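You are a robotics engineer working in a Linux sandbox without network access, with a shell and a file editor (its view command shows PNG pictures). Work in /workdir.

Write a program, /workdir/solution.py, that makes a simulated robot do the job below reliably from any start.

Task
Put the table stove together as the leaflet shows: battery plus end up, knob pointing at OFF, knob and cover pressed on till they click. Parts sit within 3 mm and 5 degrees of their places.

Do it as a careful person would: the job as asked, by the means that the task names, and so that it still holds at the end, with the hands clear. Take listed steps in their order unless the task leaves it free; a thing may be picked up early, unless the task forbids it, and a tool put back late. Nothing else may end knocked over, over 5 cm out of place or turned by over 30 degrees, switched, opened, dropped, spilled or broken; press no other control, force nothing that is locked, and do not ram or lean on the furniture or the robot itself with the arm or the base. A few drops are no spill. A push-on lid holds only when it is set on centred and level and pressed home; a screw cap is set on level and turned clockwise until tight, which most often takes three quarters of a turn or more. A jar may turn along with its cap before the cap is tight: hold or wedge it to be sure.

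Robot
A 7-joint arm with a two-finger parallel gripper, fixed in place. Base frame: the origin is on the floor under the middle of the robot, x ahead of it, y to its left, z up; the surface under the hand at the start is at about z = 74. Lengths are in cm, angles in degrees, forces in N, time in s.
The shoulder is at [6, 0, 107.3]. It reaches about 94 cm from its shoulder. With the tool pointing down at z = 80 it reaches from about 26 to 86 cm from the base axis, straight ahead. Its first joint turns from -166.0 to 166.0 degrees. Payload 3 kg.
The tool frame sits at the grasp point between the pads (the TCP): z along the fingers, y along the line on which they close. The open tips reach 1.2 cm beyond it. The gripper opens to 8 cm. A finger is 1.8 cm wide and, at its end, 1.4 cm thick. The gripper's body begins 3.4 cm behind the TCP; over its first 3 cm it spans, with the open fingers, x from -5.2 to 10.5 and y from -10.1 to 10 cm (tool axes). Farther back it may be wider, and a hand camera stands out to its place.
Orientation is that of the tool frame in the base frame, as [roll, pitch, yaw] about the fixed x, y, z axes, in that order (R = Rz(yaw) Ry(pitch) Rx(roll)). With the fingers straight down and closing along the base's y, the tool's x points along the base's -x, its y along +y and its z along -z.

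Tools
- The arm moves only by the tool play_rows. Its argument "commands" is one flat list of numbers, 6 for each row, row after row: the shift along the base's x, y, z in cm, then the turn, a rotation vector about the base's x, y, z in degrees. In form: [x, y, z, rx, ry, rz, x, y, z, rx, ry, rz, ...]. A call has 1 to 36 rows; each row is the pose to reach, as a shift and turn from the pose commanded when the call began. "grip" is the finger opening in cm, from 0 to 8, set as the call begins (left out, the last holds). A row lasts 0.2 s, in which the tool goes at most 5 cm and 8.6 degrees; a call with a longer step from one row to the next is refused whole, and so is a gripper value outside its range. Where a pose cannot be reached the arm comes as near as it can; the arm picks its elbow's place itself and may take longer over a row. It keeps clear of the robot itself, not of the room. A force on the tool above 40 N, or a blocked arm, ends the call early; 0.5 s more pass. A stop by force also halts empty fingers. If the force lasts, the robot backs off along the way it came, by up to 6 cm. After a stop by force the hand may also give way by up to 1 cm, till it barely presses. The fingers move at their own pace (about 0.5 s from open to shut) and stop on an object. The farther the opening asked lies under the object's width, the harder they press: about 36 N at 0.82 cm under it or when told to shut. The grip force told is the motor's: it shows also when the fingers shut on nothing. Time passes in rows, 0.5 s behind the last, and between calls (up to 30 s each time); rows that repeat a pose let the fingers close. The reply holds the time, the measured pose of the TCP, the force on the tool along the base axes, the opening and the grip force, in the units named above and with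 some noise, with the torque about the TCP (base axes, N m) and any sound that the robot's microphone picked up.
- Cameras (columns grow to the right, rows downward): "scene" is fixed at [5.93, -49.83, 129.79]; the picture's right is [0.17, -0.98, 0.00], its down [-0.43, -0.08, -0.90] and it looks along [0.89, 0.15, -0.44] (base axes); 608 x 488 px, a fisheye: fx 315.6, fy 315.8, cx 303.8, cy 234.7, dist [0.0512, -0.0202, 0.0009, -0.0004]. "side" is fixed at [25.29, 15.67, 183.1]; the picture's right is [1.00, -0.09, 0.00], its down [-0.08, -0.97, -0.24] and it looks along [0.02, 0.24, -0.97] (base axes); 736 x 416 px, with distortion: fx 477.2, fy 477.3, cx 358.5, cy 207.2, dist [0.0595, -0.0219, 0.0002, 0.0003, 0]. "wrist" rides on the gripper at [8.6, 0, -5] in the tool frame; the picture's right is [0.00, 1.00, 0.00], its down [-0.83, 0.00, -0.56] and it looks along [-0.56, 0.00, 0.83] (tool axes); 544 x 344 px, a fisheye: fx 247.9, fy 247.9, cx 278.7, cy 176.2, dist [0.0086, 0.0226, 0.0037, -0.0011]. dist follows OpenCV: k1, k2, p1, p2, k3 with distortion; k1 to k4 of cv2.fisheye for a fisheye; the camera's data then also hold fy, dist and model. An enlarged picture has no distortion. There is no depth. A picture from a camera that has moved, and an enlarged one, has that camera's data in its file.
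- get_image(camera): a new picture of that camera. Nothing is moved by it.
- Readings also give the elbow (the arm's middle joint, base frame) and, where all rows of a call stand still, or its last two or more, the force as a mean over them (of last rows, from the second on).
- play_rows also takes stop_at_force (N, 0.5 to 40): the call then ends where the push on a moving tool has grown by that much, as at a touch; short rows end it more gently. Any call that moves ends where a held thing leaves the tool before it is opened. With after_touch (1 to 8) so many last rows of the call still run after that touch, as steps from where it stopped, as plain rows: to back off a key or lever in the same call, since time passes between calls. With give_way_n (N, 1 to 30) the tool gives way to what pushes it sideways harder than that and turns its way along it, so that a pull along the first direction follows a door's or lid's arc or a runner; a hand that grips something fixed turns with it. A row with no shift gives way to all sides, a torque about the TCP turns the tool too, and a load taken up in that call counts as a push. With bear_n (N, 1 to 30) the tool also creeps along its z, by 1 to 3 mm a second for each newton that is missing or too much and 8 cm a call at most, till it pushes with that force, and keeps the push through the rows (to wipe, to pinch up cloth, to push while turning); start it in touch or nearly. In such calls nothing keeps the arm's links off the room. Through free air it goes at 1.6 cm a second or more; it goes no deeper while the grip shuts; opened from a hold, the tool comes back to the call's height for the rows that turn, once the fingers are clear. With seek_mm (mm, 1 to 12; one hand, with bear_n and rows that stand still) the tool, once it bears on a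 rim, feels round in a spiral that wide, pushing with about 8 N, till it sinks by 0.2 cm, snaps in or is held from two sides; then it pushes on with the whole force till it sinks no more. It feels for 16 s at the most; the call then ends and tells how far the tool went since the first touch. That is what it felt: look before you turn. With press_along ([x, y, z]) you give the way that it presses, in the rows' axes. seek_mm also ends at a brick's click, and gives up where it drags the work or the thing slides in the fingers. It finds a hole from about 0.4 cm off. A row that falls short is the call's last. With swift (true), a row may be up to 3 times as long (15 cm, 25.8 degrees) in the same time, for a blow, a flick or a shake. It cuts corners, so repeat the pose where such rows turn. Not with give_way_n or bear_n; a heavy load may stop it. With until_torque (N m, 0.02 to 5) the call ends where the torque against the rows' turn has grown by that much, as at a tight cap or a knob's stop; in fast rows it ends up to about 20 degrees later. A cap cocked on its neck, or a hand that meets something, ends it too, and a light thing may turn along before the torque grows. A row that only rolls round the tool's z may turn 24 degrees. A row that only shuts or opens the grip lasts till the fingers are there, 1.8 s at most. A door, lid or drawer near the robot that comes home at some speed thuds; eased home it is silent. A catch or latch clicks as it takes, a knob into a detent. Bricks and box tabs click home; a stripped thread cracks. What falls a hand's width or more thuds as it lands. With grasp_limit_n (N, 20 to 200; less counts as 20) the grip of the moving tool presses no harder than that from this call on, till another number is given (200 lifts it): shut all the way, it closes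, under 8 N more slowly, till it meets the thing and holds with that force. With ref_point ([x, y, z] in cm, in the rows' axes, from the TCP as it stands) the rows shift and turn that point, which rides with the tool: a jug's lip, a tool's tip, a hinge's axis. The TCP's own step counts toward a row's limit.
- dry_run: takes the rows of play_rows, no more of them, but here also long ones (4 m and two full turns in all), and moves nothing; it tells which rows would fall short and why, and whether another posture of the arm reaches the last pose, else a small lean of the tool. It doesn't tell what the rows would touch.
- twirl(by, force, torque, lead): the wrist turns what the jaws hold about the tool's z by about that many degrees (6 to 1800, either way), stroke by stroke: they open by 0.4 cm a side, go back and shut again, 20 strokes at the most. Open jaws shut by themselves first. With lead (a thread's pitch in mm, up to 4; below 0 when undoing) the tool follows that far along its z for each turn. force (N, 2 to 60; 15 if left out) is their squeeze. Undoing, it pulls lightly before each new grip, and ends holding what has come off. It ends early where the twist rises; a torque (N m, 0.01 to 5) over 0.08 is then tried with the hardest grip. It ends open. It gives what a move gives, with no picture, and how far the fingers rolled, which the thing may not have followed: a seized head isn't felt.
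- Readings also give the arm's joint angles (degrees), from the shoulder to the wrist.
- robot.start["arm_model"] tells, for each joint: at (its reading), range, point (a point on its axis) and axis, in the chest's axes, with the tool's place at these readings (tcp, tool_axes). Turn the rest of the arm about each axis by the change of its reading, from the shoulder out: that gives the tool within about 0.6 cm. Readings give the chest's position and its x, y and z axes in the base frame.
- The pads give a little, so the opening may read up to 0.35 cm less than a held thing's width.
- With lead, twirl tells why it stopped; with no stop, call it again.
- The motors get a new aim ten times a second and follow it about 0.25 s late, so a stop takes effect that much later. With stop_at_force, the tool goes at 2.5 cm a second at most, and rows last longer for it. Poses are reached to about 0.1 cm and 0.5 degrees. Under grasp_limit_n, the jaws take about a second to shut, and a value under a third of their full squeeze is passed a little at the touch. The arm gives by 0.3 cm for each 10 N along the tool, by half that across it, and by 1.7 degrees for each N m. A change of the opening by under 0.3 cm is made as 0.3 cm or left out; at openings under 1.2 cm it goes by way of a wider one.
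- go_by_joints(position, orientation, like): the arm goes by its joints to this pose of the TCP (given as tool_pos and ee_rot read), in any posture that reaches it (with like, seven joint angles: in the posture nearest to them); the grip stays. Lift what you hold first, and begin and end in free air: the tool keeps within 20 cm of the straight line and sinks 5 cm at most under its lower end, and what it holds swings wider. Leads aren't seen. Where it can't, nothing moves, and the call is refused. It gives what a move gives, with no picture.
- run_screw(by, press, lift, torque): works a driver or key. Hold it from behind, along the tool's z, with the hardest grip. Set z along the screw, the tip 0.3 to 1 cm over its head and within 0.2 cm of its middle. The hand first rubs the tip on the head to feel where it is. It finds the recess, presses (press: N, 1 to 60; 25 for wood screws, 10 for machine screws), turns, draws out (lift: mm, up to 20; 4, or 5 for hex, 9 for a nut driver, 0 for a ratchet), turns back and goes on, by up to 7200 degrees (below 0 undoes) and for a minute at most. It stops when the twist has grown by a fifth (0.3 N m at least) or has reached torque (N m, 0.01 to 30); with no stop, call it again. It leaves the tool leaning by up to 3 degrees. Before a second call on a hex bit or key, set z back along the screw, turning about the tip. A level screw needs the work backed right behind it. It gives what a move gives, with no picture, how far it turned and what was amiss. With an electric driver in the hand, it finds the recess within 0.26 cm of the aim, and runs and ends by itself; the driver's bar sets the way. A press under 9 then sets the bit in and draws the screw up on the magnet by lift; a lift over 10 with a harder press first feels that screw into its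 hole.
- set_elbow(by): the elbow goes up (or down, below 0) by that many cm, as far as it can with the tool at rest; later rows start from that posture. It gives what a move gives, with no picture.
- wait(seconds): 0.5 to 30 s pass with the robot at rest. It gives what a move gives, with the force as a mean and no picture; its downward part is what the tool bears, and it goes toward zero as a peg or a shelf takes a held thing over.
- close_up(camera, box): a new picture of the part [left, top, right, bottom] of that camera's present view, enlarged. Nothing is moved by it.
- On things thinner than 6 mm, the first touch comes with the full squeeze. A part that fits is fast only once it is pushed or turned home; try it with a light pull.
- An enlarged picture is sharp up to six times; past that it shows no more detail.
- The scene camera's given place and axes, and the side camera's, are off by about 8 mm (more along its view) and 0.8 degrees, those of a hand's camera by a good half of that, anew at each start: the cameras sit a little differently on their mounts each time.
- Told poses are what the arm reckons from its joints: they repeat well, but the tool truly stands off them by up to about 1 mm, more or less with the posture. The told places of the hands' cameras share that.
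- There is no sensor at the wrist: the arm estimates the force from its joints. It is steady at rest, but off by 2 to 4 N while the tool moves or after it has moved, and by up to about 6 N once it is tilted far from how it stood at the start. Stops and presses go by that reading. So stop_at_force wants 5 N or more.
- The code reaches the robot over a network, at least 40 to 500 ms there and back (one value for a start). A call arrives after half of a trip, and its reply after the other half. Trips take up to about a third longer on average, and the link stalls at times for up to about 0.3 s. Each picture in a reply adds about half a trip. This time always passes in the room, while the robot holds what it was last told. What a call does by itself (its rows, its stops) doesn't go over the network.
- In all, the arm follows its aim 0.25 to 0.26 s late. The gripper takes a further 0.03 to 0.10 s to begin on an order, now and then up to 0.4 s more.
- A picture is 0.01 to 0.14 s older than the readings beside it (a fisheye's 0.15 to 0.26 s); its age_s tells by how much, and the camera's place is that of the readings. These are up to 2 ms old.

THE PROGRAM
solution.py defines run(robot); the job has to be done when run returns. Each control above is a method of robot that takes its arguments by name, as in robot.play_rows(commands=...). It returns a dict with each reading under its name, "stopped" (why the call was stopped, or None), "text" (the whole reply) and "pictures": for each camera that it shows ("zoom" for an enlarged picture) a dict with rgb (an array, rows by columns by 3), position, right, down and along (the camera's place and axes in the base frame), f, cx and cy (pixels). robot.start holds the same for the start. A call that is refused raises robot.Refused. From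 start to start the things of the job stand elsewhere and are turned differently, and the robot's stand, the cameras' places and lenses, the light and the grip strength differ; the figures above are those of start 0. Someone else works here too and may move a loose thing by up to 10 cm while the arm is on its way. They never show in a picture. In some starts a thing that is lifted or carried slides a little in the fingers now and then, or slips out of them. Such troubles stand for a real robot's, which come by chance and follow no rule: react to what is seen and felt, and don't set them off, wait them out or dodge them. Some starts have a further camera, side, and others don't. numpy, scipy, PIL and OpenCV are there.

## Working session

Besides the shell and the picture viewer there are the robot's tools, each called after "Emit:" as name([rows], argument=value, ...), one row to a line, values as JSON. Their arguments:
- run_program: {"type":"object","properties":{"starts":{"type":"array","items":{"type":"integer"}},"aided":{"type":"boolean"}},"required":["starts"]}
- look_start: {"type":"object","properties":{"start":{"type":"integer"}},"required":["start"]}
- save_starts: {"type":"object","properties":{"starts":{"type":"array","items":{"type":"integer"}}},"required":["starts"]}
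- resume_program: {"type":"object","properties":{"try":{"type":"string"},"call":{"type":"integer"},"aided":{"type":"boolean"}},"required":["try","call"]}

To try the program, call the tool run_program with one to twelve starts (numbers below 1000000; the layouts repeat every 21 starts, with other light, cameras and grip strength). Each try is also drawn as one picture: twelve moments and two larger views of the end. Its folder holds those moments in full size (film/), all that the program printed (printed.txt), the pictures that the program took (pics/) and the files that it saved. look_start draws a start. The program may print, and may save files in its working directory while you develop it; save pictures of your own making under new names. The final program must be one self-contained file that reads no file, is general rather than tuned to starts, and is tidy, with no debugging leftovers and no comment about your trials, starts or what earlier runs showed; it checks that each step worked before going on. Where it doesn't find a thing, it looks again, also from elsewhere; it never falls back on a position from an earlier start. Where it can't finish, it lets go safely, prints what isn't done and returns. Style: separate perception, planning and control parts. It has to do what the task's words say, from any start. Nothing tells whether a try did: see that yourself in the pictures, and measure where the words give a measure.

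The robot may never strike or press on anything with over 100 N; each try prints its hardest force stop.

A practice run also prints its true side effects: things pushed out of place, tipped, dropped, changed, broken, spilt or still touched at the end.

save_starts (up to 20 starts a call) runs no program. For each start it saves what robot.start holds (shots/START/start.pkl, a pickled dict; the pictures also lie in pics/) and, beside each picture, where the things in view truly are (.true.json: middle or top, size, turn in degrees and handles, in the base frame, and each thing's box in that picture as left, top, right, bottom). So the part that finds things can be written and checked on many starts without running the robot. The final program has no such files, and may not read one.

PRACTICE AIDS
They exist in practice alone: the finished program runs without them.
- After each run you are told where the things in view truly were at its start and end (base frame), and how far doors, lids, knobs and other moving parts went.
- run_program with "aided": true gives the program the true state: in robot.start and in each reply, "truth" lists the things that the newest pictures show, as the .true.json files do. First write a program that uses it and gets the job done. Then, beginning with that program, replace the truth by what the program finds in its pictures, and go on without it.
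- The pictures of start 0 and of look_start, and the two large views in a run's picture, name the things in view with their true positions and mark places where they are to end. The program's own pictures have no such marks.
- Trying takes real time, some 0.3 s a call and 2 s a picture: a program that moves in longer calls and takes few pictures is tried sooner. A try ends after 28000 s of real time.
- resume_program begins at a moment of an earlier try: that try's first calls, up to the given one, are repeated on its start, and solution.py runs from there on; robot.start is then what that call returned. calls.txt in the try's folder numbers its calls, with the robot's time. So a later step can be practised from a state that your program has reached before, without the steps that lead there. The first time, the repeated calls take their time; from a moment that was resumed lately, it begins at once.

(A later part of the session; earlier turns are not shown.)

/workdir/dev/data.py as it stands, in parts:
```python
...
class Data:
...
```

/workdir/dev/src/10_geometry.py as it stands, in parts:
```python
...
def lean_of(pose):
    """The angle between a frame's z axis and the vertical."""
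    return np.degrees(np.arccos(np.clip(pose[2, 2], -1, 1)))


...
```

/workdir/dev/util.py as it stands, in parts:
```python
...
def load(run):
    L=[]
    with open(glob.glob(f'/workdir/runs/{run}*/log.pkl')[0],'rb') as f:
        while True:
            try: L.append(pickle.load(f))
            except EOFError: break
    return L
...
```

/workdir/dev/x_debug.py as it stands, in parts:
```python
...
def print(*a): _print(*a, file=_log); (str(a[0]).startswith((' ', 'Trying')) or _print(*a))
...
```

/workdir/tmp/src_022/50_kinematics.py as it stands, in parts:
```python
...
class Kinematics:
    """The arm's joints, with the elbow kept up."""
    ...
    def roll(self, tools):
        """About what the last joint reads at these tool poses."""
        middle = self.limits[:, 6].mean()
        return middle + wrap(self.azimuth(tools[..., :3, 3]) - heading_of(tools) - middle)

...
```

```bash
cd /workdir && cat dev/x_debug.py dev/build.sh dev/ed.py dev/data.py dev/sm.sh dev/tr.sh dev/all.sh dev/t_plan.py; ls runs | tail -30
```

```text
# ---- development only ----
import sys as _sys, time as _time, os as _os, pickle as _pickle
np.set_printoptions(precision=2, suppress=True, linewidth=200)
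_log = open('trace.txt', 'w', buffering=1); _N = [0, 0]; _print = print
def print(*a): _print(*a, file=_log); (str(a[0]).startswith((' ', 'Trying')) or _print(*a))
class _Rob:
    def __init__(s, r): s.r = r; s.start = r.start; s.Refused = r.Refused; s.truth = []
    def __getattr__(s, n):
        def f(**k):
            _save()
            r = getattr(s.r, n)(**k); _N[0] += 1
            if r.get('truth'): s.truth = r['truth']
            if n == 'play_rows' or (n == 'wait' and any('sound' in x or 'heard' in x for x in r)):
                o = {a: b for a, b in k.items() if a != 'commands'}
                ex = {a: b for a, b in r.items() if a not in ('t', 'tool_pos', 'ee_rot', 'force', 'wrist_torque', 'gripper_width', 'grip_force', 'joint angles', 'elbow', 'chest position', 'chest axes', 'text', 'pictures', 'truth') and b and 'mean' not in a and 'joints allow' not in a and 'stopped in' not in a}
                if 'stopped' in ex: ex['stopped'] = ex['stopped'].replace('the force on the tool changed by as much as was asked', 'FORCE').replace("the commanded pose now lies on the row's line, as far along as the tool got", 'LINE').replace('stopped in ', '')
                print(f" > {_N[0]} t={r['t']:.0f} n={len(k.get('commands', [])) // 6}", o or '', np.array(r['tool_pos']), 'F', np.round(r['force'], 1), 'w', r['gripper_width'], r['grip_force'], ex or '', *(('J', np.round(r['joint angles']).astype(int)) if abs(r['joint angles'][2]) > 25 else ()))
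            return r
        return f
def _overlay(views, thing, screens):
    _os.makedirs('ov', exist_ok=True)
    for k, s in enumerate(sightings_of(views, thing, screens)):
        im = (255 * (s.view.bytes[..., ::-1] / 255) ** .7).astype(np.uint8).copy(); s.match(thing.pose, 3)
        for u, o in zip(s.outline(thing.pose)[0], s.agrees(thing.pose)): cv2.circle(im, tuple(np.round(u * 8).astype(int).tolist()), 8, (0, 255, 0) if o else (0, 0, 255), -1, cv2.LINE_AA, 3)
        cv2.imwrite(f'ov/{_N[0]:03d}_{k}.jpg', im)
def _truth(thing):
    tr = [t for t in _R[0].truth if t['name'].endswith(thing.shape.name)]
    mid = apply(thing.pose, (3.5, 1.3, -1.5)) if thing.shape is STOVE else thing.middle
    return mid, (min(tr, key=lambda t: norm(mid - t['centre'])) if tr else None)
def _pack(views): return [dict(png=cv2.imencode('.png', v.bytes)[1], f=v.focal, cx=v.centre[0] + .5, cy=v.centre[1] + .5, tool=v.tool, opening=v.opening, mount=inverse(v.tool) @ v.pose) for v in views[:3]]
_find_part = find_part
def find_part(views, shape, places, guesses, world):
    t = _time.process_time(); F = _find_part(views, shape, places, guesses, world)
    print(f'  F {_N[0]} {shape.name} {_time.process_time() - t:.0f}s', *[f'{w:.2f} {t.middle.round(1)} {lean_of(t.pose):.0f};' for w, t in F[:4]], F and _truth(F[0][1])[1])
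    if F: _overlay(views, F[0][1], world.things)
    with open('looks.pkl', 'ab') as f: _pickle.dump(dict(n=_N[0], fn='find_part', name=shape.name, places=places, guesses=guesses, truth=_R[0].truth, table=(world.table.pose, world.table.half), found=[(w, t.pose) for w, t in F], screens=[(s.shape.name, s.pose) for s in world.things], views=_pack(views)), f)
    return F
def _spy(fn, only=None):
    def g(views, thing, screens, *a, **k):
        if _N[1] or _sys._getframe(1).f_code.co_name in ('hunt', 'settle'): return fn(views, thing, screens, *a, **k)
        _N[1] = 1; p = thing.pose; r = fn(views, thing, screens, *a, **k); _N[1] = 0; T = views[0].tool; who = _sys._getframe(1).f_code.co_name
        if who == 'check_surroundings' and r > .3: return r
        mid, tr = _truth(thing)
        print(f"  L {_N[0]} {who} {thing.shape.name} {r:.2f}", (thing.pose - p)[:3, 3] @ T[:3, :3], (turn_between(p, thing.pose) @ T[:3, :3]).round(1), *(('err', mid - tr['centre'], 'yaw', tr['yaw'], 'tilt', tr['tilt'], round(lean_of(thing.pose), 1)) if tr else ()))
        _overlay(views[:2], thing, screens)
        with open('looks.pkl', 'ab') as f: _pickle.dump(dict(n=_N[0], fn=fn.__name__, name=thing.shape.name, before=p, after=thing.pose, args=a, r=r, truth=tr, screens=[(s.shape.name, s.pose) for s in screens],
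            who=who, views=_pack(views)), f)
        return r
    return g
track = _spy(track); fit = _spy(fit); _R = []; _run = run
def _timed(cls, name):
    fn = getattr(cls, name)
    def g(*a, **k):
        t = _time.process_time(); r = fn(*a, **k); t = _time.process_time() - t
        if name == 'grasp':
            T = r[1] @ r[0].tool; print(f"  G {a[1].shape.name} cost {r[0].cost:.1f} w {r[0].width} open {r[2]:.1f} roll {a[0].kinematics.roll(T):.0f} pitch {np.degrees(np.arcsin(-T[2,0])):.0f} ({t:.1f}s)")
        elif t > 3: print(f'  T {name} {t:.1f}s')
        return r
    setattr(cls, name, g)
_timed(Planner, 'grasp'); _timed(Planner, 'way'); _timed(Scout, 'survey')
_J = []; _RESUME = None; _DROPS = {}
def _save():
    if not _J or not _J[0].world.table or len(_J[0].world.things) < 16: return
    j = _J[0]; w = j.world; ix = w.things.index
    with open('states.pkl', 'ab') as f: _pickle.dump(dict(n=_N[0], mount=j.scout.camera.mount, cam=(j.scout.camera.focal, j.scout.camera.centre, j.scout.camera.size), table=(w.table.pose, w.table.half), things=[(t.shape.name, t.pose) for t in w.things], doubtful=[ix(t) for t in w.doubtful], held=w.held and ix(w.held),
        fitted={STEPS.index(s): ix(p) for s, p in j.fitted.items()}, pressed=[ix(p) for p in j.pressed], measured=[ix(p) for p in j.scout.measured], aim=j.arm.aim, opening=j.arm.opening), f)
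_assemble = Job.assemble
def assemble(j):
    _J.append(j)
    if _RESUME:
        with open(f'/workdir/runs/{_RESUME[0]}/states.pkl', 'rb') as f:
            while (s := _pickle.load(f))['n'] != _RESUME[1]: pass
        names = {x.name: x for x in [STOVE, STAND, LEAFLET, *LEANS]}; w = j.world; _N[0] = s['n']
        w.table = Table(*s['table']); T = w.things = [Thing(names[n], p) for n, p in s['things']]; w.doubtful = [T[i] for i in s['doubtful']]; w.held = s['held'] and T[s['held']]
        j.fitted = {STEPS[a]: T[b] for a, b in s['fitted'].items()}; j.pressed = {T[i] for i in s['pressed']}; j.scout.measured = {T[i] for i in s['measured']}; j.arm.aim = s['aim']; j.scout.camera.mount = s['mount']
        j.scout.survey = lambda: None; c = j.complete; j.complete = lambda step, part: step in j.fitted or c(step, part)
        for step in STEPS:
            if step not in j.fitted and (not c(step, next(t for t in w.without(*j.fitted.values()) if t.shape is step.shape)) or step is STEPS[-1]): j.review()
            if len(j.fitted) >= len(s['fitted']) + _RESUME[2]: break
    else: _assemble(j)
Job.assemble = assemble
def _verdict():
    j = _J[0]; r = _R[0]
    if not r.truth: return
    st = j.world.get(STOVE); j.scout.stand_at(j.planner.kinematics.azimuth(st.middle), 40); j.scout.camera.take(j.scout.camera.whole)
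    t = next(t for t in r.truth if t['name'] == 'table stove'); bad = []; worst = 0
    P = shifted(st.pose, (t['centre'] - apply(st.pose, (3.5, 1.3, -1.5))))
    for step in STEPS:
        mid, tr = _truth(Thing(step.shape, P @ step.seat))
        if not tr: bad.append(step.shape.name + '?'); continue
        d = norm(mid - tr['centre']); a = max(tr['tilt'], 0 if is_round(step.shape) else abs((bearing((P @ step.seat)[:3, 0]) - tr['yaw'] + 45) % 90 - 45))
        if d > .24 or a > 2.5: bad.append(f'{step.shape.name} {d:.2f} {a:.0f}')
    print('VERDICT', bad or 'ok')
def run(robot):
    _R.append(_Rob(robot)); t = _time.time(); _run(_R[0]); _verdict(); print(f'real {_time.time() - t:.0f}s cpu {_time.process_time():.0f}s')
#!/bin/bash
# usage: build.sh [extra files]; concatenates the sources
cd /workdir; cat dev/src/*.py "$@" > solution.py; python -c "import ast;ast.parse(open('solution.py').read())" && wc -l solution.py
def sub(f,a,b):
    f='/workdir/dev/'+(f if '.' in f else __import__('glob').glob(f'src/{f}*',root_dir='/workdir/dev')[0]); s=open(f).read(); assert a in s,(f,a); open(f,'w').write(s.replace(a,b,1))
def between(f,a,b,new):
    f='/workdir/dev/'+(f if '.' in f else __import__('glob').glob(f'src/{f}*',root_dir='/workdir/dev')[0]); s=open(f).read(); i=s.index(a); j=s.index(b,i+1) if b else len(s); open(f,'w').write(s[:i]+new+s[j:])
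from util import *
import os,time
for f in sorted(glob.glob('/workdir/dev/src/*.py')): exec(compile(open(f).read(),f,'exec'))
M0=frame((8.6,0,-5)); M0[:3,:3]=Rotation.from_matrix([[0,-.8268,-.5625],[1,0,0],[0,-.5625,.8268]]).as_matrix()
RUNS=['010_start0']+[f'011_start{s}' for s in range(22,32)]+[f'012_start{s}' for s in range(32,42)]
def toolof(e):
    T=np.eye(4); T[:3,:3]=Rotation.from_euler('xyz',e['ee_rot'],degrees=True).as_matrix(); T[:3,3]=e['tool_pos']; return T
def viewof(e,M=M0): return View(pic(e),toolof(e),e['gripper_width'],M)
class Data:
    def __init__(s,i):
        s.run=RUNS[i]; s.L=[e for e in load(s.run) if 'pic' in e]; s.T=pickle.load(open(f'/workdir/runs/{s.run}/truth.pkl','rb')); s.t={t['name']:t for t in s.T}
        s.start=pickle.load(open(f'/workdir/runs/{s.run}/start.pkl','rb'))
        f=f'/workdir/tmp/mount{i}.npy'; s.M=np.load(f) if os.path.exists(f) else M0
    def views(s,*tags,M=None): return [viewof(e,s.M if M is None else M) for e in s.L if e['tag'] in tags]
    def pose(s,name):
        t=s.t[name]; p=frame((*t['centre'][:2],t['foot_top_z'][0]),Z*t['yaw'])
        if name=='table stove': p=p@frame((-3.5,-1.3,5))
        if name=='parts stand': p=p@frame(turn=-90*Z)
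        if name=='stove knob': p=p@frame(turn=90*Z)
        return p
def overlay(s,pose,scale=1,gamma=.65,im=None):
    if im is None:
        im=(255*(s.view.bytes[...,::-1]/255)**gamma).astype(np.uint8); im=cv2.resize(im,None,fx=scale,fy=scale,interpolation=cv2.INTER_CUBIC)
    if not len(s.points): return im
    s.match(pose,3); ok=s.agrees(pose)
    for u,o in zip(s.outline(pose)[0],ok): cv2.circle(im,tuple(np.round(((u+.5)*scale-.5)*8).astype(int).tolist()),6,(0,255,0) if o else (0,0,255),-1,cv2.LINE_AA,3)
    return im
KINDS={'igniter':IGNITER,'flame probe':PROBE,'burner head':HEAD,'drip pan':PAN,'flame ring':RING,'centre cap':CAP,'battery':BATTERY,'battery cover':COVER,'stove knob':KNOB,'parts stand':STAND,'table stove':STOVE,'leaflet':LEAFLET}
SHAPES={s.name:s for s in list(KINDS.values())+[FIN]}
def looks(run):
    L=[]
    with open(glob.glob(f'/workdir/runs/{run}*/looks.pkl')[0],'rb') as f:
        while True:
            try: L.append(pickle.load(f))
            except EOFError: break
    return L
def lviews(l,M=None): return [View(dict(rgb=cv2.imdecode(v['png'],1),f=v['f'],cx=v['cx'],cy=v['cy']),v['tool'],v['opening'],v['mount'] if M is None else M) for v in l['views']]
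def lscreens(l): return [Thing(SHAPES[n],p) for n,p in l['screens']]
#!/bin/bash
# summary of the setbacks and searches of a run
for d in /workdir/runs/$1*; do [ -f $d/trace.txt ] || continue; echo -n "== $(basename $d): "; awk '/^ >/{n=$2} /^Trying/{print n, substr($0,15,62)} /^  F/{match($0,/[0-9]+s [^;]*/); s=substr($0,RSTART,RLENGTH); sub(/^[0-9]+s /,"",s); print $2 "F", s}' $d/trace.txt | sed -E 's/the |support |centre |burner |flame //g; s/did not get through/stuck/; s/is not where it was/gone/; s/slipped out of fingers/SLIP/; s/did not find its seat/no seat/; s/\.$//; s/  */ /g' | tr '\n' ';'; echo; done
#!/bin/bash
# tr.sh run from to
awk -v a=$2 -v b=$3 '{if($1==">"||$1=="L"||$1=="F")n=$2} n>=a&&n<=b' /workdir/runs/$1/trace.txt | sed "s/'stop_at_force'/sf/; s/'stopped': //; s/support //; s/  */ /g; s/\[ /[/g; s/ \]/]/g" | cut -c1-${4:-170}
#!/bin/bash
cd /workdir/dev; export OMP_NUM_THREADS=1 OPENBLAS_NUM_THREADS=1; rm -f /workdir/tmp/fp/*
python $1 $(seq 0 2 20) > /tmp/o1 2>&1 & python $1 $(seq 1 2 20) > /tmp/o2 2>&1; wait; sort -n /tmp/o1 /tmp/o2
from data import *
def world_of(D):
    W=World(); W.table=find_table(D.views('wide'),np.array([6.,0,0]))
    W.things=[Thing(k,D.pose(n)) for n,k in KINDS.items()]; W.things+=[Thing(FIN,W.get(STAND).pose@h) for h in HOLDERS]
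    return W,Planner(Kinematics(D.start),W)
def pitch(T): return np.degrees(np.arctan2(-T[2,0],-T[2,2]))
if __name__=='__main__':
  for i in map(int,sys.argv[1:]):
    D=Data(i); W,P=world_of(D); used=[]; o=f'{i:2d}'; t0=time.time(); at=tool_pose(P.kinematics.place(P.kinematics.azimuth(W.get(STOVE).middle),36,112),0)
    for st in STEPS:
        part=next(t for t in W.things if t.shape is st.shape and t not in used); used.append(part)
        try:
            g,part.pose,op=P.grasp(part,st); T=part.pose@g.approach; w1=P.route(at,raised(T,HOVER),op); L=P.landing(part,g,st); W.held=part; part.pose=raised(part.pose,1.8)
            w=P.route(raised(T,1.8),raised(L.pose@g.tool,st.depth+1.8),g.width); (len(sys.argv)==2 and print(st.shape.name,(w[:,2,3]-T[2,3]).round().astype(int))); at=raised(L.pose@g.tool,8)
            if g.cost>.9 or op-g.width<1.3 or L.short>(.7 if st.shape is BATTERY else 0) or not L.on_seat or w[-1][2,3]>98 or w1[-1][2,3]>96: o+=f' {st.shape.name.split()[-1]}(c{g.cost:.1f} p{pitch(T):.0f}/{g.slant:.0f} play{(op-g.width)/2:.1f} s{L.short} {"" if L.on_seat else "PARK"} h{w1[-1][2,3]:.0f}/{w[-1][2,3]:.0f})'
        except Setback as e: o+=f' !!{st.shape.name}: {e}'
        part.pose=W.get(STOVE).pose@st.seat; W.held=None
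    print(o,f'{time.time()-t0:.0f}s',flush=True)
016_start2
017_start2
018_start2
019_start2
020_start2
021_start0
021_start1
021_start19
021_start2
021_start3
021_start5
022_start0
022_start1
022_start19
022_start3
022_start5
023_start1
023_start4
023_start6
023_start7
023_start8
023_start9
024_start10
024_start11
024_start12
024_start13
024_start14
024_start15
024_start17
024_start18
```

View /workdir/start0/pics/000_side.png

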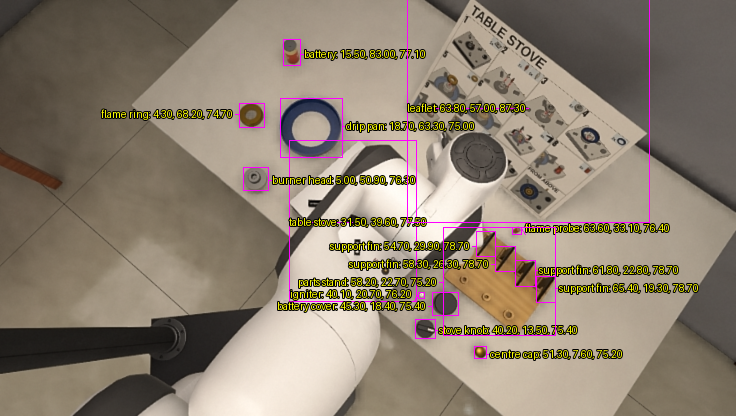

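```bash
cd /workdir/dev && ./sm.sh 024; ./sm.sh 023; cat util.py mont.py; ls ../runs/024_start14 ../runs/024_start12; df -h /workdir | tail -1
```

```text
== 024_start10: 48F 0.43 [40.2 14.4 76.3] 0;55F 0.65 [40.2 14.4 76.2] 0;
== 024_start11: 
== 024_start12: 
== 024_start13: 
== 024_start14: 525 knob has shifted in fingers;545 knob SLIP;554F 0.76 [15.5 64.3 75.3] 135;561F 0.71 [15.5 64.3 75.4] 131;591F 0.79 [15.1 63.1 75.3] 135;597F 0.73 [15.1 63.1 75.4] 131;628F 0.83 [15.8 63. 75.3] 135;636F 0.68 [15.8 63. 75.4] 131;665F 0.55 [15.7 63.2 75.3] 135;672F 0.71 [15.2 63.1 75.4] 131;703F 0.50 [15.7 63.2 75.3] 135;710F 0.69 [15.3 62.9 75.4] 131;748F 0.63 [15.6 63.3 75.3] 135;754F 0.73 [15.3 63.2 75.4] 131;784F 0.73 [15.3 63.2 75.3] 135;790F 0.77 [15.2 63.2 75.4] 131;825F 0.52 [15.5 63.2 75.3] 135;836F 0.67 [15.2 63.1 75.4] 131;865F 0.71 [15.2 62.9 75.3] 135;874F 0.67 [15.2 62.8 75.4] 131;903F 0.53 [15.6 63.3 75.3] 135;910F 0.73 [15.2 63.2 75.4] 131;941F 0.71 [15.3 63.2 75.4] 131;948F 0.71 [15.3 63.2 75.4] 131;963 knob SLIP;974F 0.69 [15. 64. 75.4] 131;981F 0.71 [15.1 64. 75.4] 131;
== 024_start15: 308 fin SLIP;317F 0.58 [63.6 40.1 78. ] 113;323F 0.45 [62.8 41.9 78.6] 136;335 fingers missed fin;345F 0.48 [63. 42.6 78.2] 103;351F 0.54 [61. 44.5 78.5] 127;349 there is no room to take fin;352 there is no room to take fin;353 there is no room to take fin;354 there is no room to take fin;355 there is no room to take fin;356 there is no room to take fin;357 there is no room to take fin;358 there is no room to take fin;359 there is no room to take fin;360 there is no room to take fin;361 there is no room to take fin;362 there is no room to take fin;
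== 024_start17: 44F 0.36 [56.8 10.5 76.3] 0;52F 0.57 [56.8 10.5 76.3] 0;
== 024_start18: 492 arm stuck (it fell short);497 arm stuck (it fell short);502 arm stuck (it fell short);507 arm stuck (it fell short);514 arm stuck (it fell short);519 arm stuck (it fell short);524 arm stuck (it fell short);529 arm stuck (it fell short);534 arm stuck (it fell short);539 arm stuck (it fell short);544 arm stuck (it fell short);549 arm stuck (it fell short);554 arm stuck (it fell short);559 arm stuck (it fell short);
== 023_start1: 396 battery gone;409F 0.76 [16.2 65.3 77.2] 0;416F 0.73 [16.1 65.2 77. ] 0;
== 023_start4: 84 probe SLIP;93F 0.64 [53.8 19.7 77.4] 0;99F 0.60 [53.9 19.6 77.4] 0;357 arm stuck (stopped in row 2: force on th;
== 023_start6: 444 fin SLIP;453F 0.53 [66.5 16.4 76.2] 93;459F 0.56 [66.4 16.4 75.2] 82;495 fin no seat;569 battery gone;580F 0.75 [18.4 74.6 77.2] 0;588F 0.72 [18.4 74.6 77.1] 0;
== 023_start7: 545 knob gone;556F 0.73 [ 32.9 -18.3 75.4] 0;563F 0.62 [ 32.9 -18.3 75.4] 0;561 there is no clear way;572F 0.76 [ 33. -18.3 75.4] 0;580F 0.57 [ 33. -18.3 75.4] 0;
== 023_start8: 48 stove gone;320 fin no seat;342 fin no seat;363 fin no seat;384 fin no seat;403 fin SLIP;419F 0.49 [46.5 19.5 79.8] 92;428F 0.52 [46.6 19.3 81.1] 92;458F 0.93 [47.4 43.3 74.2] 90;464F 0.89 [47.3 43.3 74.3] 90;
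== 023_start9: 40F 0.46 [55.2 33.2 77.4] 0;48F 0.75 [55.2 33.2 77.4] 0;56F 0.45 [45.4 24.1 76.3] 0;63F 0.56 [45.4 24. 76.2] 0;251 cap gone;264F 0.74 [56.8 12. 75.2] 180;270F 0.66 [56.7 12. 75.2] 180;301F 0.50 [63.1 1.4 75. ] 59;312F 0.69 [62.8 1. 75.2] 90;332 arm stuck (it fell short);336 arm stuck (it fell short);340 arm stuck (it fell short);359 cap no seat;376 cap no seat;393 cap no seat;414 cap no seat;432 cap no seat;451F 0.87 [11.2 62.4 75.2] 0;458F 0.84 [11.2 62.4 75.2] 0;
import pickle,cv2,numpy as np,glob,json,sys
sys.path.insert(0,'/workdir/dev')
from mont import mont
np.set_printoptions(precision=3,suppress=True,linewidth=170)
def load(run):
    L=[]
    with open(glob.glob(f'/workdir/runs/{run}*/log.pkl')[0],'rb') as f:
        while True:
            try: L.append(pickle.load(f))
            except EOFError: break
    return L
def pic(e):
    p=dict(e['pic']); p['rgb']=cv2.imread(p['file'])[...,::-1].copy(); return p
def picfile(f):
    p={k:(np.array(v) if isinstance(v,list) else v) for k,v in json.load(open(f[:-4]+'.json')).items()}; p['rgb']=cv2.imread(f)[...,::-1].copy(); return p
def rect(p,o,ex,ey,xr,yr,res,grid=1):
    from xlib import project
    xs=np.arange(xr[0],xr[1],res); ys=np.arange(yr[1],yr[0],-res)
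    X=np.asarray(o)+xs[None,:,None]*np.asarray(ex)+ys[:,None,None]*np.asarray(ey)
    u=project(p,X.reshape(-1,3)).reshape(len(ys),len(xs),2).astype(np.float32)
    im=cv2.remap(p['rgb'][...,::-1].copy(),u[...,0],u[...,1],cv2.INTER_CUBIC)
    im=(255*(im/255.)**0.6).astype(np.uint8)
    if grid:
        for x in np.arange(np.ceil(xr[0]),xr[1],grid):
            for y in np.arange(np.ceil(yr[0]),yr[1],grid):
                cv2.circle(im,(int(round((x-xr[0])/res)),int(round((yr[1]-y)/res))),2 if (x%5==0 and y%5==0) else 1,(0,255,0) if (x%5==0 or y%5==0) else (255,0,0),-1)
    return im
import sys,cv2,numpy as np
def mont(ims,out,cols=3,size=None,rot=False,labels=None):
    L=[]
    for i,im in enumerate(ims):
        name=labels[i] if labels else ''
        if isinstance(im,str):
            name=name or im.split('/')[-1][:-4]; im=cv2.imread(im)
        if rot: im=im[::-1,::-1].copy()
        if size:
            s=min(size[0]/im.shape[1],size[1]/im.shape[0]); im=cv2.resize(im,None,fx=s,fy=s,interpolation=cv2.INTER_AREA if s<1 else cv2.INTER_CUBIC)
        im=np.ascontiguousarray(im)
        if im.ndim==2: im=cv2.cvtColor(im,cv2.COLOR_GRAY2BGR)
        cv2.putText(im,name,(3,14),0,0.5,(0,0,255),1); L.append(im)
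    h=max(i.shape[0] for i in L); w=max(i.shape[1] for i in L); rows=(len(L)+cols-1)//cols
    M=np.zeros((rows*h,cols*w,3),np.uint8)
    for k,im in enumerate(L): M[k//cols*h:k//cols*h+im.shape[0],k%cols*w:k%cols*w+im.shape[1]]=im
    cv2.imwrite(out,M)
if __name__=='__main__':
    out,cols,sz,rot=sys.argv[1:5]
    mont(sys.argv[5:],out,int(cols),(int(sz),int(sz)) if int(sz) else None,rot=='1')
../runs/024_start12:
looks.pkl
ov
pics
printed.txt
solution.py
trace.txt

../runs/024_start14:
calls.txt
film
film.png
looks.pkl
ov
pics
printed.txt
solution.py
states.pkl
trace.txt
/dev/vda        252G  6.0G   76G   8% /
```

```bash
cd /workdir/dev && cat ../runs/024_start12/printed.txt | tail -5; tail -3 ../runs/024_start12/trace.txt | cut -c1-200; tail -3 ../runs/024_start13/trace.txt | cut -c1-200; ./tr.sh 024_start18 440 500 190; head -3 ../runs/024_start18/calls.txt | cut -c1-300
```

```text
 > 30 t=49 n=10  [ 31.85  25.07 111.96] F [ 0.3 -0.5 -0.4] w 8.0 0.0 
 > 43 t=62 n=10  [ 21.71  32.43 111.94] F [ 0.1 -1.3  0.8] w 8.0 0.1 
  L 47 survey stove 0.84 [-0.    0.01 -0.01] [-0.1 -0.  -0. ] err [0.12 0.02 0.02] yaw -89.0 tilt 0 0.1
 > 29 t=38 n=10  [ 11.28  35.56 112.  ] F [1.1 1.  1.4] w 8.0 0.0 
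 > 38 t=45 n=10  [ -1.26  35.21 112.04] F [2.9 0.1 2.1] w 8.0 0.0 
  L 42 survey stove 0.75 [ 0.01 -0.01 -0.  ] [-0.  0.  0.] err [0.08 0.05 0.04] yaw -45.0 tilt 0 0.0
 L 441 look_at battery cover 0.88 [0.02 -0.01 -0.02] [-0. 0. 0.] err [0.06 0.02 0.07] yaw -19.0 tilt 0 0.0
 > 442 t=912 n=20 {sf: 8} [43.32 14.82 76.08] F [0.5 -0.7 1.2] w 6.79 0.1 J [60 25 -28 149 53 14 -63]
 L 444 look_at battery cover 0.85 [-0. 0.02 -0.02] [-0. 0. 0.] err [0.04 0.03 0.09] yaw -19.0 tilt 0 0.0
 > 445 t=915 n=4 {'grip': 0} [43.32 14.82 76.08] F [0.5 -0.7 1.2] w 4.99 32.1 J [60 25 -28 149 53 14 -63]
 > 446 t=918 n=7 [43.38 14.83 77.84] F [-0.2 -0.9 0.4] w 4.99 32.0 J [64 22 -32 150 48 16 -58]
 L 448 look_in_hand battery cover 0.85 [0.01 -0. -0.01] [0. 0.1 0.] err [-0.01 0.04 0.06] yaw -19.0 tilt 0 0.1
 > 449 t=942 n=22 {sf: 10} [19.24 48.53 90.01] F [0.1 -1.1 1.3] w 4.99 31.5 J [107 10 -32 136 9 36 -20]
 > 450 t=946 n=5 {sf: 10} [16.61 49.05 85.04] F [-1.7 -0.8 2.8] w 4.99 32.0 J [108 17 -29 137 18 30 -25]
 L 453 fit_stove stove 0.81 [-0.02 0.03 -0.01] [-0. -0. -0.] err [-0.03 0.13 0.05] yaw 134.0 tilt 0 0.1
 L 455 look_in_hand battery cover 0.82 [0.01 0. -0.] [-0. 0.2 0.] err [0.01 0.06 0.06] yaw 26.0 tilt 0 0.4
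 > 456 t=953 n=9 {sf: 8} [16.61 49.01 82.86] F [1.3 0. 0.5] w 4.99 32.1 J [106 20 -26 136 20 27 -27]
 L 459 fit_stove stove 0.83 [0.03 -0.03 0.03] [-0. 0. -0.] err [-0.01 0.09 0.01] yaw 134.0 tilt 0 0.1
 L 461 look_in_hand battery cover 0.76 [0. 0. 0.] [-0. 0. 0.] err [0.01 0.02 0.08] yaw 26.0 tilt 0 0.5
 > 462 t=960 n=5 {sf: 8} [16.61 49.01 82.86] F [1.3 0. 0.5] w 4.99 32.2 J [106 20 -26 136 20 27 -27]
 > 463 t=964 n=20 {sf: 7} [16.62 49.05 81.22] F [-1.5 -2.3 1.9] w 4.99 31.5 {'row 15: FORCE; LINE'}
 > 464 t=969 n=22 {sf: 26} [16.58 49.02 81.09] F [-0.5 -0.1 3.] w 4.99 32.3 {'row 19: FORCE; LINE', 'heard': 'snap'}
 > 465 t=970 n=2 [16.58 49.02 81.09] F [0. -0.1 2.5] w 4.99 32.0 
 > 466 t=972 n=4 {'grip': 5.99} [16.58 49.02 81.09] F [0.4 0.7 2.3] w 6.0 0.0 
 > 467 t=975 n=11 [16.65 48.94 89.06] F [0.5 -1.7 0.6] w 6.0 0.1 J [108 10 -30 137 10 34 -19]
 L 470 fit_stove stove 0.87 [0. 0.02 0.01] [-0. -0. 0.1] err [-0.03 0.1 0.01] yaw 134.0 tilt 0 0.1
 L 470 look_on_seat battery cover 0.83 [0.01 0. -0.02] [0.1 0.2 0.] err [-0.01 0.02 0.] yaw 26.0 tilt 0 0.1
 G knob cost 0.8 w 4.0 open 5.8 roll 126 pitch -20 (5.2s)
 > 471 t=990 n=22 [29.84 31.91 89.27] F [-0.7 -0.9 1.4] w 6.0 0.0 J [98 -6 -48 154 14 34 62]
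 > 472 t=995 n=20 [37.09 22.58 89.28] F [1.5 -0.8 2.4] w 6.0 0.0 J [81 -14 -49 165 26 15 98]
 > 473 t=996 n=4 {'grip': 5.800147798261775} [37.08 22.58 89.28] F [1.4 -0.7 2.4] w 5.68 0.1 J [81 -14 -49 165 26 15 98]
 L 477 look_at knob 0.83 [0.04 0.02 0.] [-0.3 0. 0.7] err [0.02 0.11 0.03] yaw -151.0 tilt 0 0.0
 > 478 t=1006 n=22 {sf: 8} [37.13 22.62 78.65] F [1.3 0.3 3.2] w 5.68 0.0 J [157 -27 -124 159 40 -7 79]
 > 479 t=1009 n=9 {sf: 8} [37.14 22.6 75.65] F [-0.7 -0.3 2.4] w 5.68 0.0 J [161 -35 -129 157 39 -13 77]
 L 485 look_at knob 0.83 [-0.02 -0.02 -0.05] [0. 0. -0.1] err [-0. 0.07 0.06] yaw -151.0 tilt 0 0.0
 > 486 t=1016 n=4 {'grip': 0} [37.15 22.6 75.64] F [-0.7 -0.3 2.4] w 3.92 32.2 J [161 -35 -129 157 39 -13 77]
 > 487 t=1019 n=7 [37.08 22.62 77.42] F [1.4 0.3 2.3] w 3.92 31.8 J [159 -30 -126 159 40 -10 78]
 L 489 look_in_hand knob 0.79 [0.03 0.01 -0.02] [0. 0.2 -0.7] err [-0.02 0.01 0.07] yaw -151.0 tilt 0 0.3
 > 490 t=1032 n=22 {sf: 10} [50.2 41.86 82.15] F [-2. 0.2 1.4] w 3.92 32.2 {'out of reach, approached as far as the arm can': 'row 18 (row 18: joint 1, 2 at its end (1 is at the shoulder); s
 > 491 t=1033 n=22 {sf: 10} [50.2 41.85 82.13] F [-1.7 1.4 1.] w 3.92 32.0 {'out of reach, approached as far as the arm can': 'row 1 (row 1: joint 1, 2 at its end (1 is at the shoulder); sho
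 > 492 t=1034 n=6 {sf: 10} [49.7 41.81 82.12] F [-1.2 -0.1 0.6] w 3.92 32.2 {'out of reach, approached as far as the arm can': 'row 1 (row 1: joint 1, 2 at its end (1 is at the shoulder); sh
Trying again: the arm did not get through (it fell short).
 > 493 t=1036 n=7 [49.65 41.75 86.14] F [-0.5 -0.2 -0.5] w 3.92 32.5 J [164 -90 -91 94 -72 97 66]
 L 495 look_in_hand knob 0.80 [-0.01 0. 0.01] [-0.2 -0.2 0.6] err [0.06 0.06 0.08] yaw -47.0 tilt 0 0.3
 > 496 t=1041 n=22 {sf: 10} [49.61 41.78 89.53] F [-0.8 1.1 0.3] w 3.92 32.3 {'out of reach, approached as far as the arm can': 'row 2 (row 2: joint 1 at its end (1 is at the shoulder); shor
 > 497 t=1042 n=8 {sf: 10} [49.55 41.77 89.52] F [0.6 0. -0.1] w 3.92 32.0 {'out of reach, approached as far as the arm can': 'row 1 (row 1: joint 1 at its end (1 is at the shoulder); short 
Trying again: the arm did not get through (it fell short).
 > 498 t=1044 n=7 [49.49 41.73 93.51] F [0.7 1.6 0.2] w 3.92 32.4 J [164 -78 -91 93 -61 98 64]
 L 500 look_in_hand knob 0.80 [0. -0. 0.] [-0. 0. 0.] err [0. 0.04 0.06] yaw -46.0 tilt 0 0.2
1 3.8 s play_rows
2 4.0 s close_up
3 5.3 s wait
```

```bash
cd /workdir/dev && ./tr.sh 024_start14 505 600 190
```

```text
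 > 505 t=1215 n=22 {sf: 26} [55.2 37.37 81.17] F [0.7 -2.2 3.] w 4.97 31.5 {'row 22: FORCE; LINE', 'heard': 'snap'}
 > 506 t=1217 n=2 [55.2 37.37 81.17] F [1. -2. 2.1] w 4.97 31.7 
 > 507 t=1219 n=4 {'grip': 5.97} [55.19 37.37 81.17] F [0.8 -1.6 2.] w 5.97 0.1 
 > 508 t=1222 n=11 [55.16 37.35 89.13] F [0. -2.1 -0.6] w 5.97 0.1 
 L 511 fit_stove stove 0.71 [-0.05 0.01 0.02] [-0. -0. -0.1] err [0.01 0.1 0.05] yaw -43.0 tilt 0 0.1
 L 511 look_on_seat battery cover 0.77 [0.04 -0.01 -0.05] [0. -0. 0.] err [-0.01 0.09 0.06] yaw -15.0 tilt 0 0.1
 G knob cost 0.0 w 4.0 open 5.8 roll -33 pitch -0 (3.1s)
 > 512 t=1234 n=15 [48.98 13.87 83.39] F [1.4 -1.3 1.2] w 5.97 0.1 J [46 13 -26 146 15 23 -44]
 > 513 t=1236 n=4 {'grip': 5.80002656193472} [48.98 13.87 83.39] F [1.4 -1.3 1.2] w 5.97 0.1 J [46 13 -26 146 15 23 -44]
 L 517 look_at knob 0.86 [-0.02 0. -0.01] [0. 0. -0.7] err [0.09 0.06 0.03] yaw -144.0 tilt 0 0.0
 > 518 t=1246 n=20 {sf: 8} [49.03 13.88 75.41] F [-0.6 -1.8 2.4] w 5.97 0.1 
 L 520 look_at knob 0.86 [0.01 0.01 -0.04] [0. 0. -0.3] err [0.07 0.07 0.07] yaw -144.0 tilt 0 0.0
 > 521 t=1251 n=4 {'grip': 0} [49.03 13.88 75.41] F [-0.6 -1.9 2.4] w 4.16 31.6 
 > 522 t=1254 n=7 [49.01 13.87 77.2] F [-0.4 -0.3 -0.1] w 4.16 31.5 
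 L 524 look_in_hand knob 0.79 [0.02 -0.01 -0.02] [0.2 0.3 0.6] err [-0.03 0.02 0.07] yaw -143.0 tilt 0 0.4
 > 525 t=1269 n=21 {sf: 10} [47.34 29.03 83.66] F [3.1 -2.7 4.9] w 4.02 31.8 
 L 528 fit_stove stove 0.58 [0.07 -0. -0.] [0. 0. 0.1] err [0.07 0.06 0.05] yaw -43.0 tilt 0 0.1
 L 532 look_in_hand knob 0.22 [0.77 -0.09 0.69] [3.4 8.5 -3.6] err [-0.63 0.34 1.12] yaw -45.0 tilt 48 9.3
 L 534 look_in_hand knob 0.28 [2.22 -0.01 0.62] [0.2 68.7 0.2] err [-0.32 0.18 0.31] yaw -45.0 tilt 48 68.9
Trying again: the knob has shifted in the fingers.
 > 535 t=1283 n=7 [47.21 29. 87.42] F [-0.3 -1.8 -0.1] w 4.02 30.8 
 L 537 look_in_hand knob 0.18 [-0.7 -0.14 -0.03] [4.9 2.3 -1.9] err [-1.77 0.95 1.93] yaw -45.0 tilt 48 5.5
 L 539 look_in_hand knob 0.32 [2.13 -0.01 0.63] [0.1 67.2 -0.2] err [-0.39 0.19 0.39] yaw -45.0 tilt 48 67.2
 > 540 t=1311 n=22 {sf: 10} [15.38 62.33 84.91] F [-1.2 -2.6 2.3] w 4.02 31.5 
 > 541 t=1313 n=3 {sf: 10} [15.4 62.32 84.89] F [-1.5 -2.3 2.2] w 4.02 31.5 
 > 544 t=1321 n=22 {sf: 5} [15.45 62.36 80.55] F [-1.3 -2. 1.9] w 4.02 31.2 
 > 545 t=1324 n=19 {sf: 5} [15.48 62.37 78.74] F [-1.3 -3.2 3.1] w 0.0 23.0 {'row 10: the held thing left the tool; the commanded pose is now the measured one'}
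Trying again: the knob slipped out of the fingers.
 > 546 t=1327 n=7 [15.54 62.4 82.72] F [-1.3 -2.3 1.7] w 0.0 22.5 
 > 547 t=1329 n=5 [15.54 62.4 82.71] F [-1.2 -2.3 1.7] w 0.0 22.6 
 > 548 t=1331 n=4 {'grip': 8} [15.53 62.4 82.71] F [-1.3 -2.3 1.7] w 7.94 0.1 
 > 549 t=1335 n=13 [15.44 55.91 95.03] F [0. -1.6 1.8] w 7.94 0.0 
 > 552 t=1343 n=22 [20.34 60.41 95.] F [-0.8 -3.2 -0.9] w 7.94 0.1 
 F 554 knob 3s 0.76 [15.5 64.3 75.3] 135; 0.74 [15.5 64.3 75.4] 131; 0.65 [15.2 63.9 75.3] 135; 0.64 [15.9 64.4 75.3] 135; {'name': 'stove knob', 'centre': [15.5, 64.2, 75.4], 'size': [4.0, 
 > 555 t=1355 n=22 [15.52 65.14 84.87] F [-1.8 -1.7 2.3] w 7.94 0.1 
 > 556 t=1356 n=2 [15.53 65.14 84.87] F [-1.8 -1.7 2.3] w 7.94 0.1 
 > 559 t=1364 n=21 [16. 64.19 84.91] F [-0.5 -1.6 1.3] w 7.94 0.1 
 F 561 knob 2s 0.71 [15.5 64.3 75.4] 131; 0.71 [15.5 64.3 75.4] 131; 0.71 [15.5 64.3 75.4] 131; 0.71 [15.5 64.3 75.4] 131; {'name': 'stove knob', 'centre': [15.5, 64.2, 75.4], 'size': [4.0, 
 G knob cost 0.6 w 4.0 open 5.8 roll -36 pitch -15 (4.3s)
 > 562 t=1379 n=22 [15.74 63.89 84.52] F [-1.4 -2.8 2.7] w 7.94 0.1 
 > 563 t=1382 n=5 [15.67 63.93 84.53] F [1. 0.7 0.7] w 7.94 0.0 
 > 564 t=1384 n=4 {'grip': 5.8} [15.67 63.93 84.53] F [1. 0.7 0.7] w 5.75 0.0 
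 L 568 look_at knob 0.92 [0.03 0.01 -0.03] [0. 0. -0.1] err [-0.02 0.07 0.04] yaw 118.0 tilt 131 131.3
 > 569 t=1394 n=20 {sf: 8} [15.69 63.89 76.53] F [-2.2 -2.8 2.6] w 5.75 0.0 
 L 571 look_at knob 0.96 [0.01 0.01 -0.] [0. 0. -0.] err [-0.02 0.06 0.04] yaw 118.0 tilt 131 131.3
 > 572 t=1400 n=4 {'grip': 0} [15.69 63.89 76.53] F [-2.3 -2.8 2.6] w 3.94 32.2 
 > 573 t=1402 n=7 [15.69 63.87 78.31] F [-0.6 0.1 0.6] w 3.94 31.4 
 L 575 look_in_hand knob 0.87 [-0. 0. -0.] [-0.1 0.3 0.] err [-0.01 0.04 0.02] yaw 118.0 tilt 131 131.6
 > 576 t=1411 n=13 {sf: 10} [16.33 60.04 84.51] F [-0.3 1.6 1.5] w 3.94 32.5 J [45 32 33 129 4 2 -44]
 > 579 t=1419 n=22 {sf: 5} [16.35 60.06 80.22] F [-1.5 0.5 0.8] w 3.94 32.5 J [48 38 30 127 3 -2 -44]
 > 580 t=1425 n=19 {sf: 5} [16.31 60.08 76.61] F [-0.1 0.6 1.6] w 3.94 31.5 {'row 19: FORCE; LINE'} J [50 43 27 125 2 -5 -45]
 > 581 t=1426 n=2 [16.32 60.08 76.61] F [-0.1 0.7 1.4] w 3.94 32.3 J [50 43 27 125 2 -5 -45]
 > 582 t=1428 n=4 {'grip': 5.84} [16.32 60.08 76.61] F [0. 0.7 1.4] w 5.86 0.1 J [50 43 27 125 2 -5 -45]
 > 583 t=1432 n=11 [16.32 60.07 84.61] F [-1.3 -0.3 0.1] w 5.86 0.0 J [45 32 33 129 3 3 -43]
 > 584 t=1434 n=5 [16.32 60.07 84.61] F [-1.2 -0.4 0.1] w 5.86 0.1 J [45 32 33 129 3 3 -43]
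 > 585 t=1436 n=4 {'grip': 8} [16.32 60.06 84.61] F [-1.2 -0.4 0.] w 7.99 0.1 J [45 32 33 129 3 3 -43]
 > 586 t=1440 n=13 [16.14 55.18 94.93] F [-1. 0.2 2.8] w 7.99 0.0 
 > 589 t=1448 n=19 [12.4 59.3 94.94] F [-0.2 -1.5 2.8] w 7.99 0.0 
 F 591 knob 3s 0.79 [15.1 63.1 75.3] 135; 0.78 [15.1 63.1 75.3] 135; 0.75 [15.1 63.1 75.3] 131; 0.75 [15.1 63.1 75.3] 131; {'name': 'stove knob', 'centre': [15.1, 63.0, 75.4], 'size': [4.0, 
 > 592 t=1458 n=17 [15.4 63.87 84.83] F [-1.8 -3.1 3.4] w 7.99 0.1 
 > 595 t=1466 n=21 [14.41 63.58 84.87] F [-0.1 -1.1 0.3] w 7.99 0.0 
 F 597 knob 1s 0.73 [15.1 63.1 75.4] 131; 0.73 [15.1 63.1 75.4] 131; 0.73 [15.1 63.1 75.4] 131; 0.73 [15.1 63.1 75.4] 131; {'name': 'stove knob', 'centre': [15.1, 63.0, 75.4], 'size': [4.0, 
 G knob cost 0.6 w 4.0 open 5.8 roll -19 pitch -15 (5.0s)
 > 598 t=1480 n=15 [15.09 62.68 84.51] F [0.5 -1.4 0.4] w 7.99 0.0 
 > 599 t=1482 n=4 {'grip': 5.8} [15.09 62.68 84.51] F [0.5 -1.4 0.4] w 5.81 0.1 
```

```bash
cd /workdir/dev && cat > t.py <<'E'
from data import *
import re
R=[]
for f in glob.glob('/workdir/runs/024*/trace.txt'):
    for l in open(f):
        m=re.search(r'J \[([^\]]*)\]',l)
        if m: R.append([int(f.split('start')[1].split('/')[0]),int(l.split()[1])]+list(map(int,m.group(1).split())))
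R=np.array(R); print(len(R))
for lo in range(90,175,5):
    s=R[(R[:,5]>=lo)&(R[:,5]<lo+5)&~((R[:,0]==18)&(R[:,1]>489))]
    if len(s): print(lo,len(s),np.percentile(abs(s[:,4]),[50,90,100]), s[abs(s[:,4]).argmax()])
D=Data(0); K=Kinematics(D.start); print(K.limits)
S=[]
with open('/workdir/runs/024_start14/states.pkl','rb') as f:
    while True:
        try: S.append(pickle.load(f))
        except EOFError: break
for a,b in zip(S,S[1:]):
    if a['n']>540 and a['held'] and not b['held']:
        p=a['things'][a['held']][1]; T=a['aim']; print(a['n'],round(lean_of(p),1),'pitch',round(np.degrees(np.arctan2(-T[2,0],-T[2,2]))),'roll',K.roll(T).round(), p[2,:3].round(2))
E
python t.py
```

```text
425
90 51 [39. 49. 52.] [ 14 949  43  54  52  92 -47  74   4]
95 9 [31.  52.2 53. ] [ 14 908  41  52  53  97 -54  66 -27]
100 10 [34.5 48.5 53. ] [ 14 869  40  50  53 100 -54  64 -33]
105 9 [51.  60.6 71. ] [ 14 937  19  44  71 108 -58  68 -67]
110 31 [44. 59. 66.] [ 14 967  21  34  66 112 -33  68  22]
115 36 [32. 40. 46.] [  14 1001   26   51   46  119  -73   12   13]
120 51 [44. 52. 61.] [ 18 398 121  21 -61 120  36  54  74]
125 46 [35. 43. 77.] [  14 1006    3   42   77  126  -50   29   -2]
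130 15 [32.  42.6 43. ] [ 18  75  55  23 -43 133  30  33 -42]
135 49 [ 28.  32. 130.] [  14 1007  -69   48  130  137  -36   81   32]
140 11 [31. 38. 38.] [ 12   9  11 -47 -38 144 -27  78  25]
145 24 [30. 32. 34.] [ 18  68  92   1 -34 146   1  31 -17]
150 9 [31.  35.2 48. ] [ 18 471  98  -6 -48 154  14  34  62]
155 7 [124. 129. 129.] [  18  479  161  -35 -129  157   39  -13   77]
165 3 [49. 49. 49.] [ 18 472  81 -14 -49 165  26  15  98]
[[-164.  -99. -164.    6. -164.  -33. -209.]
 [ 164.   99.  164.  174.  164.  179.  119.]]
544 90.3 pitch -23 roll -29.0 [ 0.26 -0.96 -0.  ]
579 89.5 pitch 27 roll -31.0 [-0.01 -1.    0.01]
614 90.0 pitch 27 roll -31.0 [-0.03  1.   -0.  ]
653 89.9 pitch 27 roll -31.0 [ 0.01 -1.    0.  ]
689 89.7 pitch 27 roll -31.0 [-0. -1.  0.]
734 90.1 pitch 27 roll -31.0 [ 0. -1. -0.]
772 89.9 pitch 27 roll -31.0 [ 0. -1.  0.]
813 89.5 pitch 27 roll -31.0 [ 0.01 -1.    0.01]
853 89.8 pitch 27 roll -31.0 [-0.01  1.    0.  ]
891 89.7 pitch 27 roll -31.0 [-0.  1.  0.]
927 89.7 pitch 27 roll -31.0 [ 0.01 -1.    0.  ]
962 131.7 pitch -15 roll -24.0 [-0.01  0.75 -0.66]
1001 89.6 pitch 27 roll -31.0 [0.03 1.   0.01]
```

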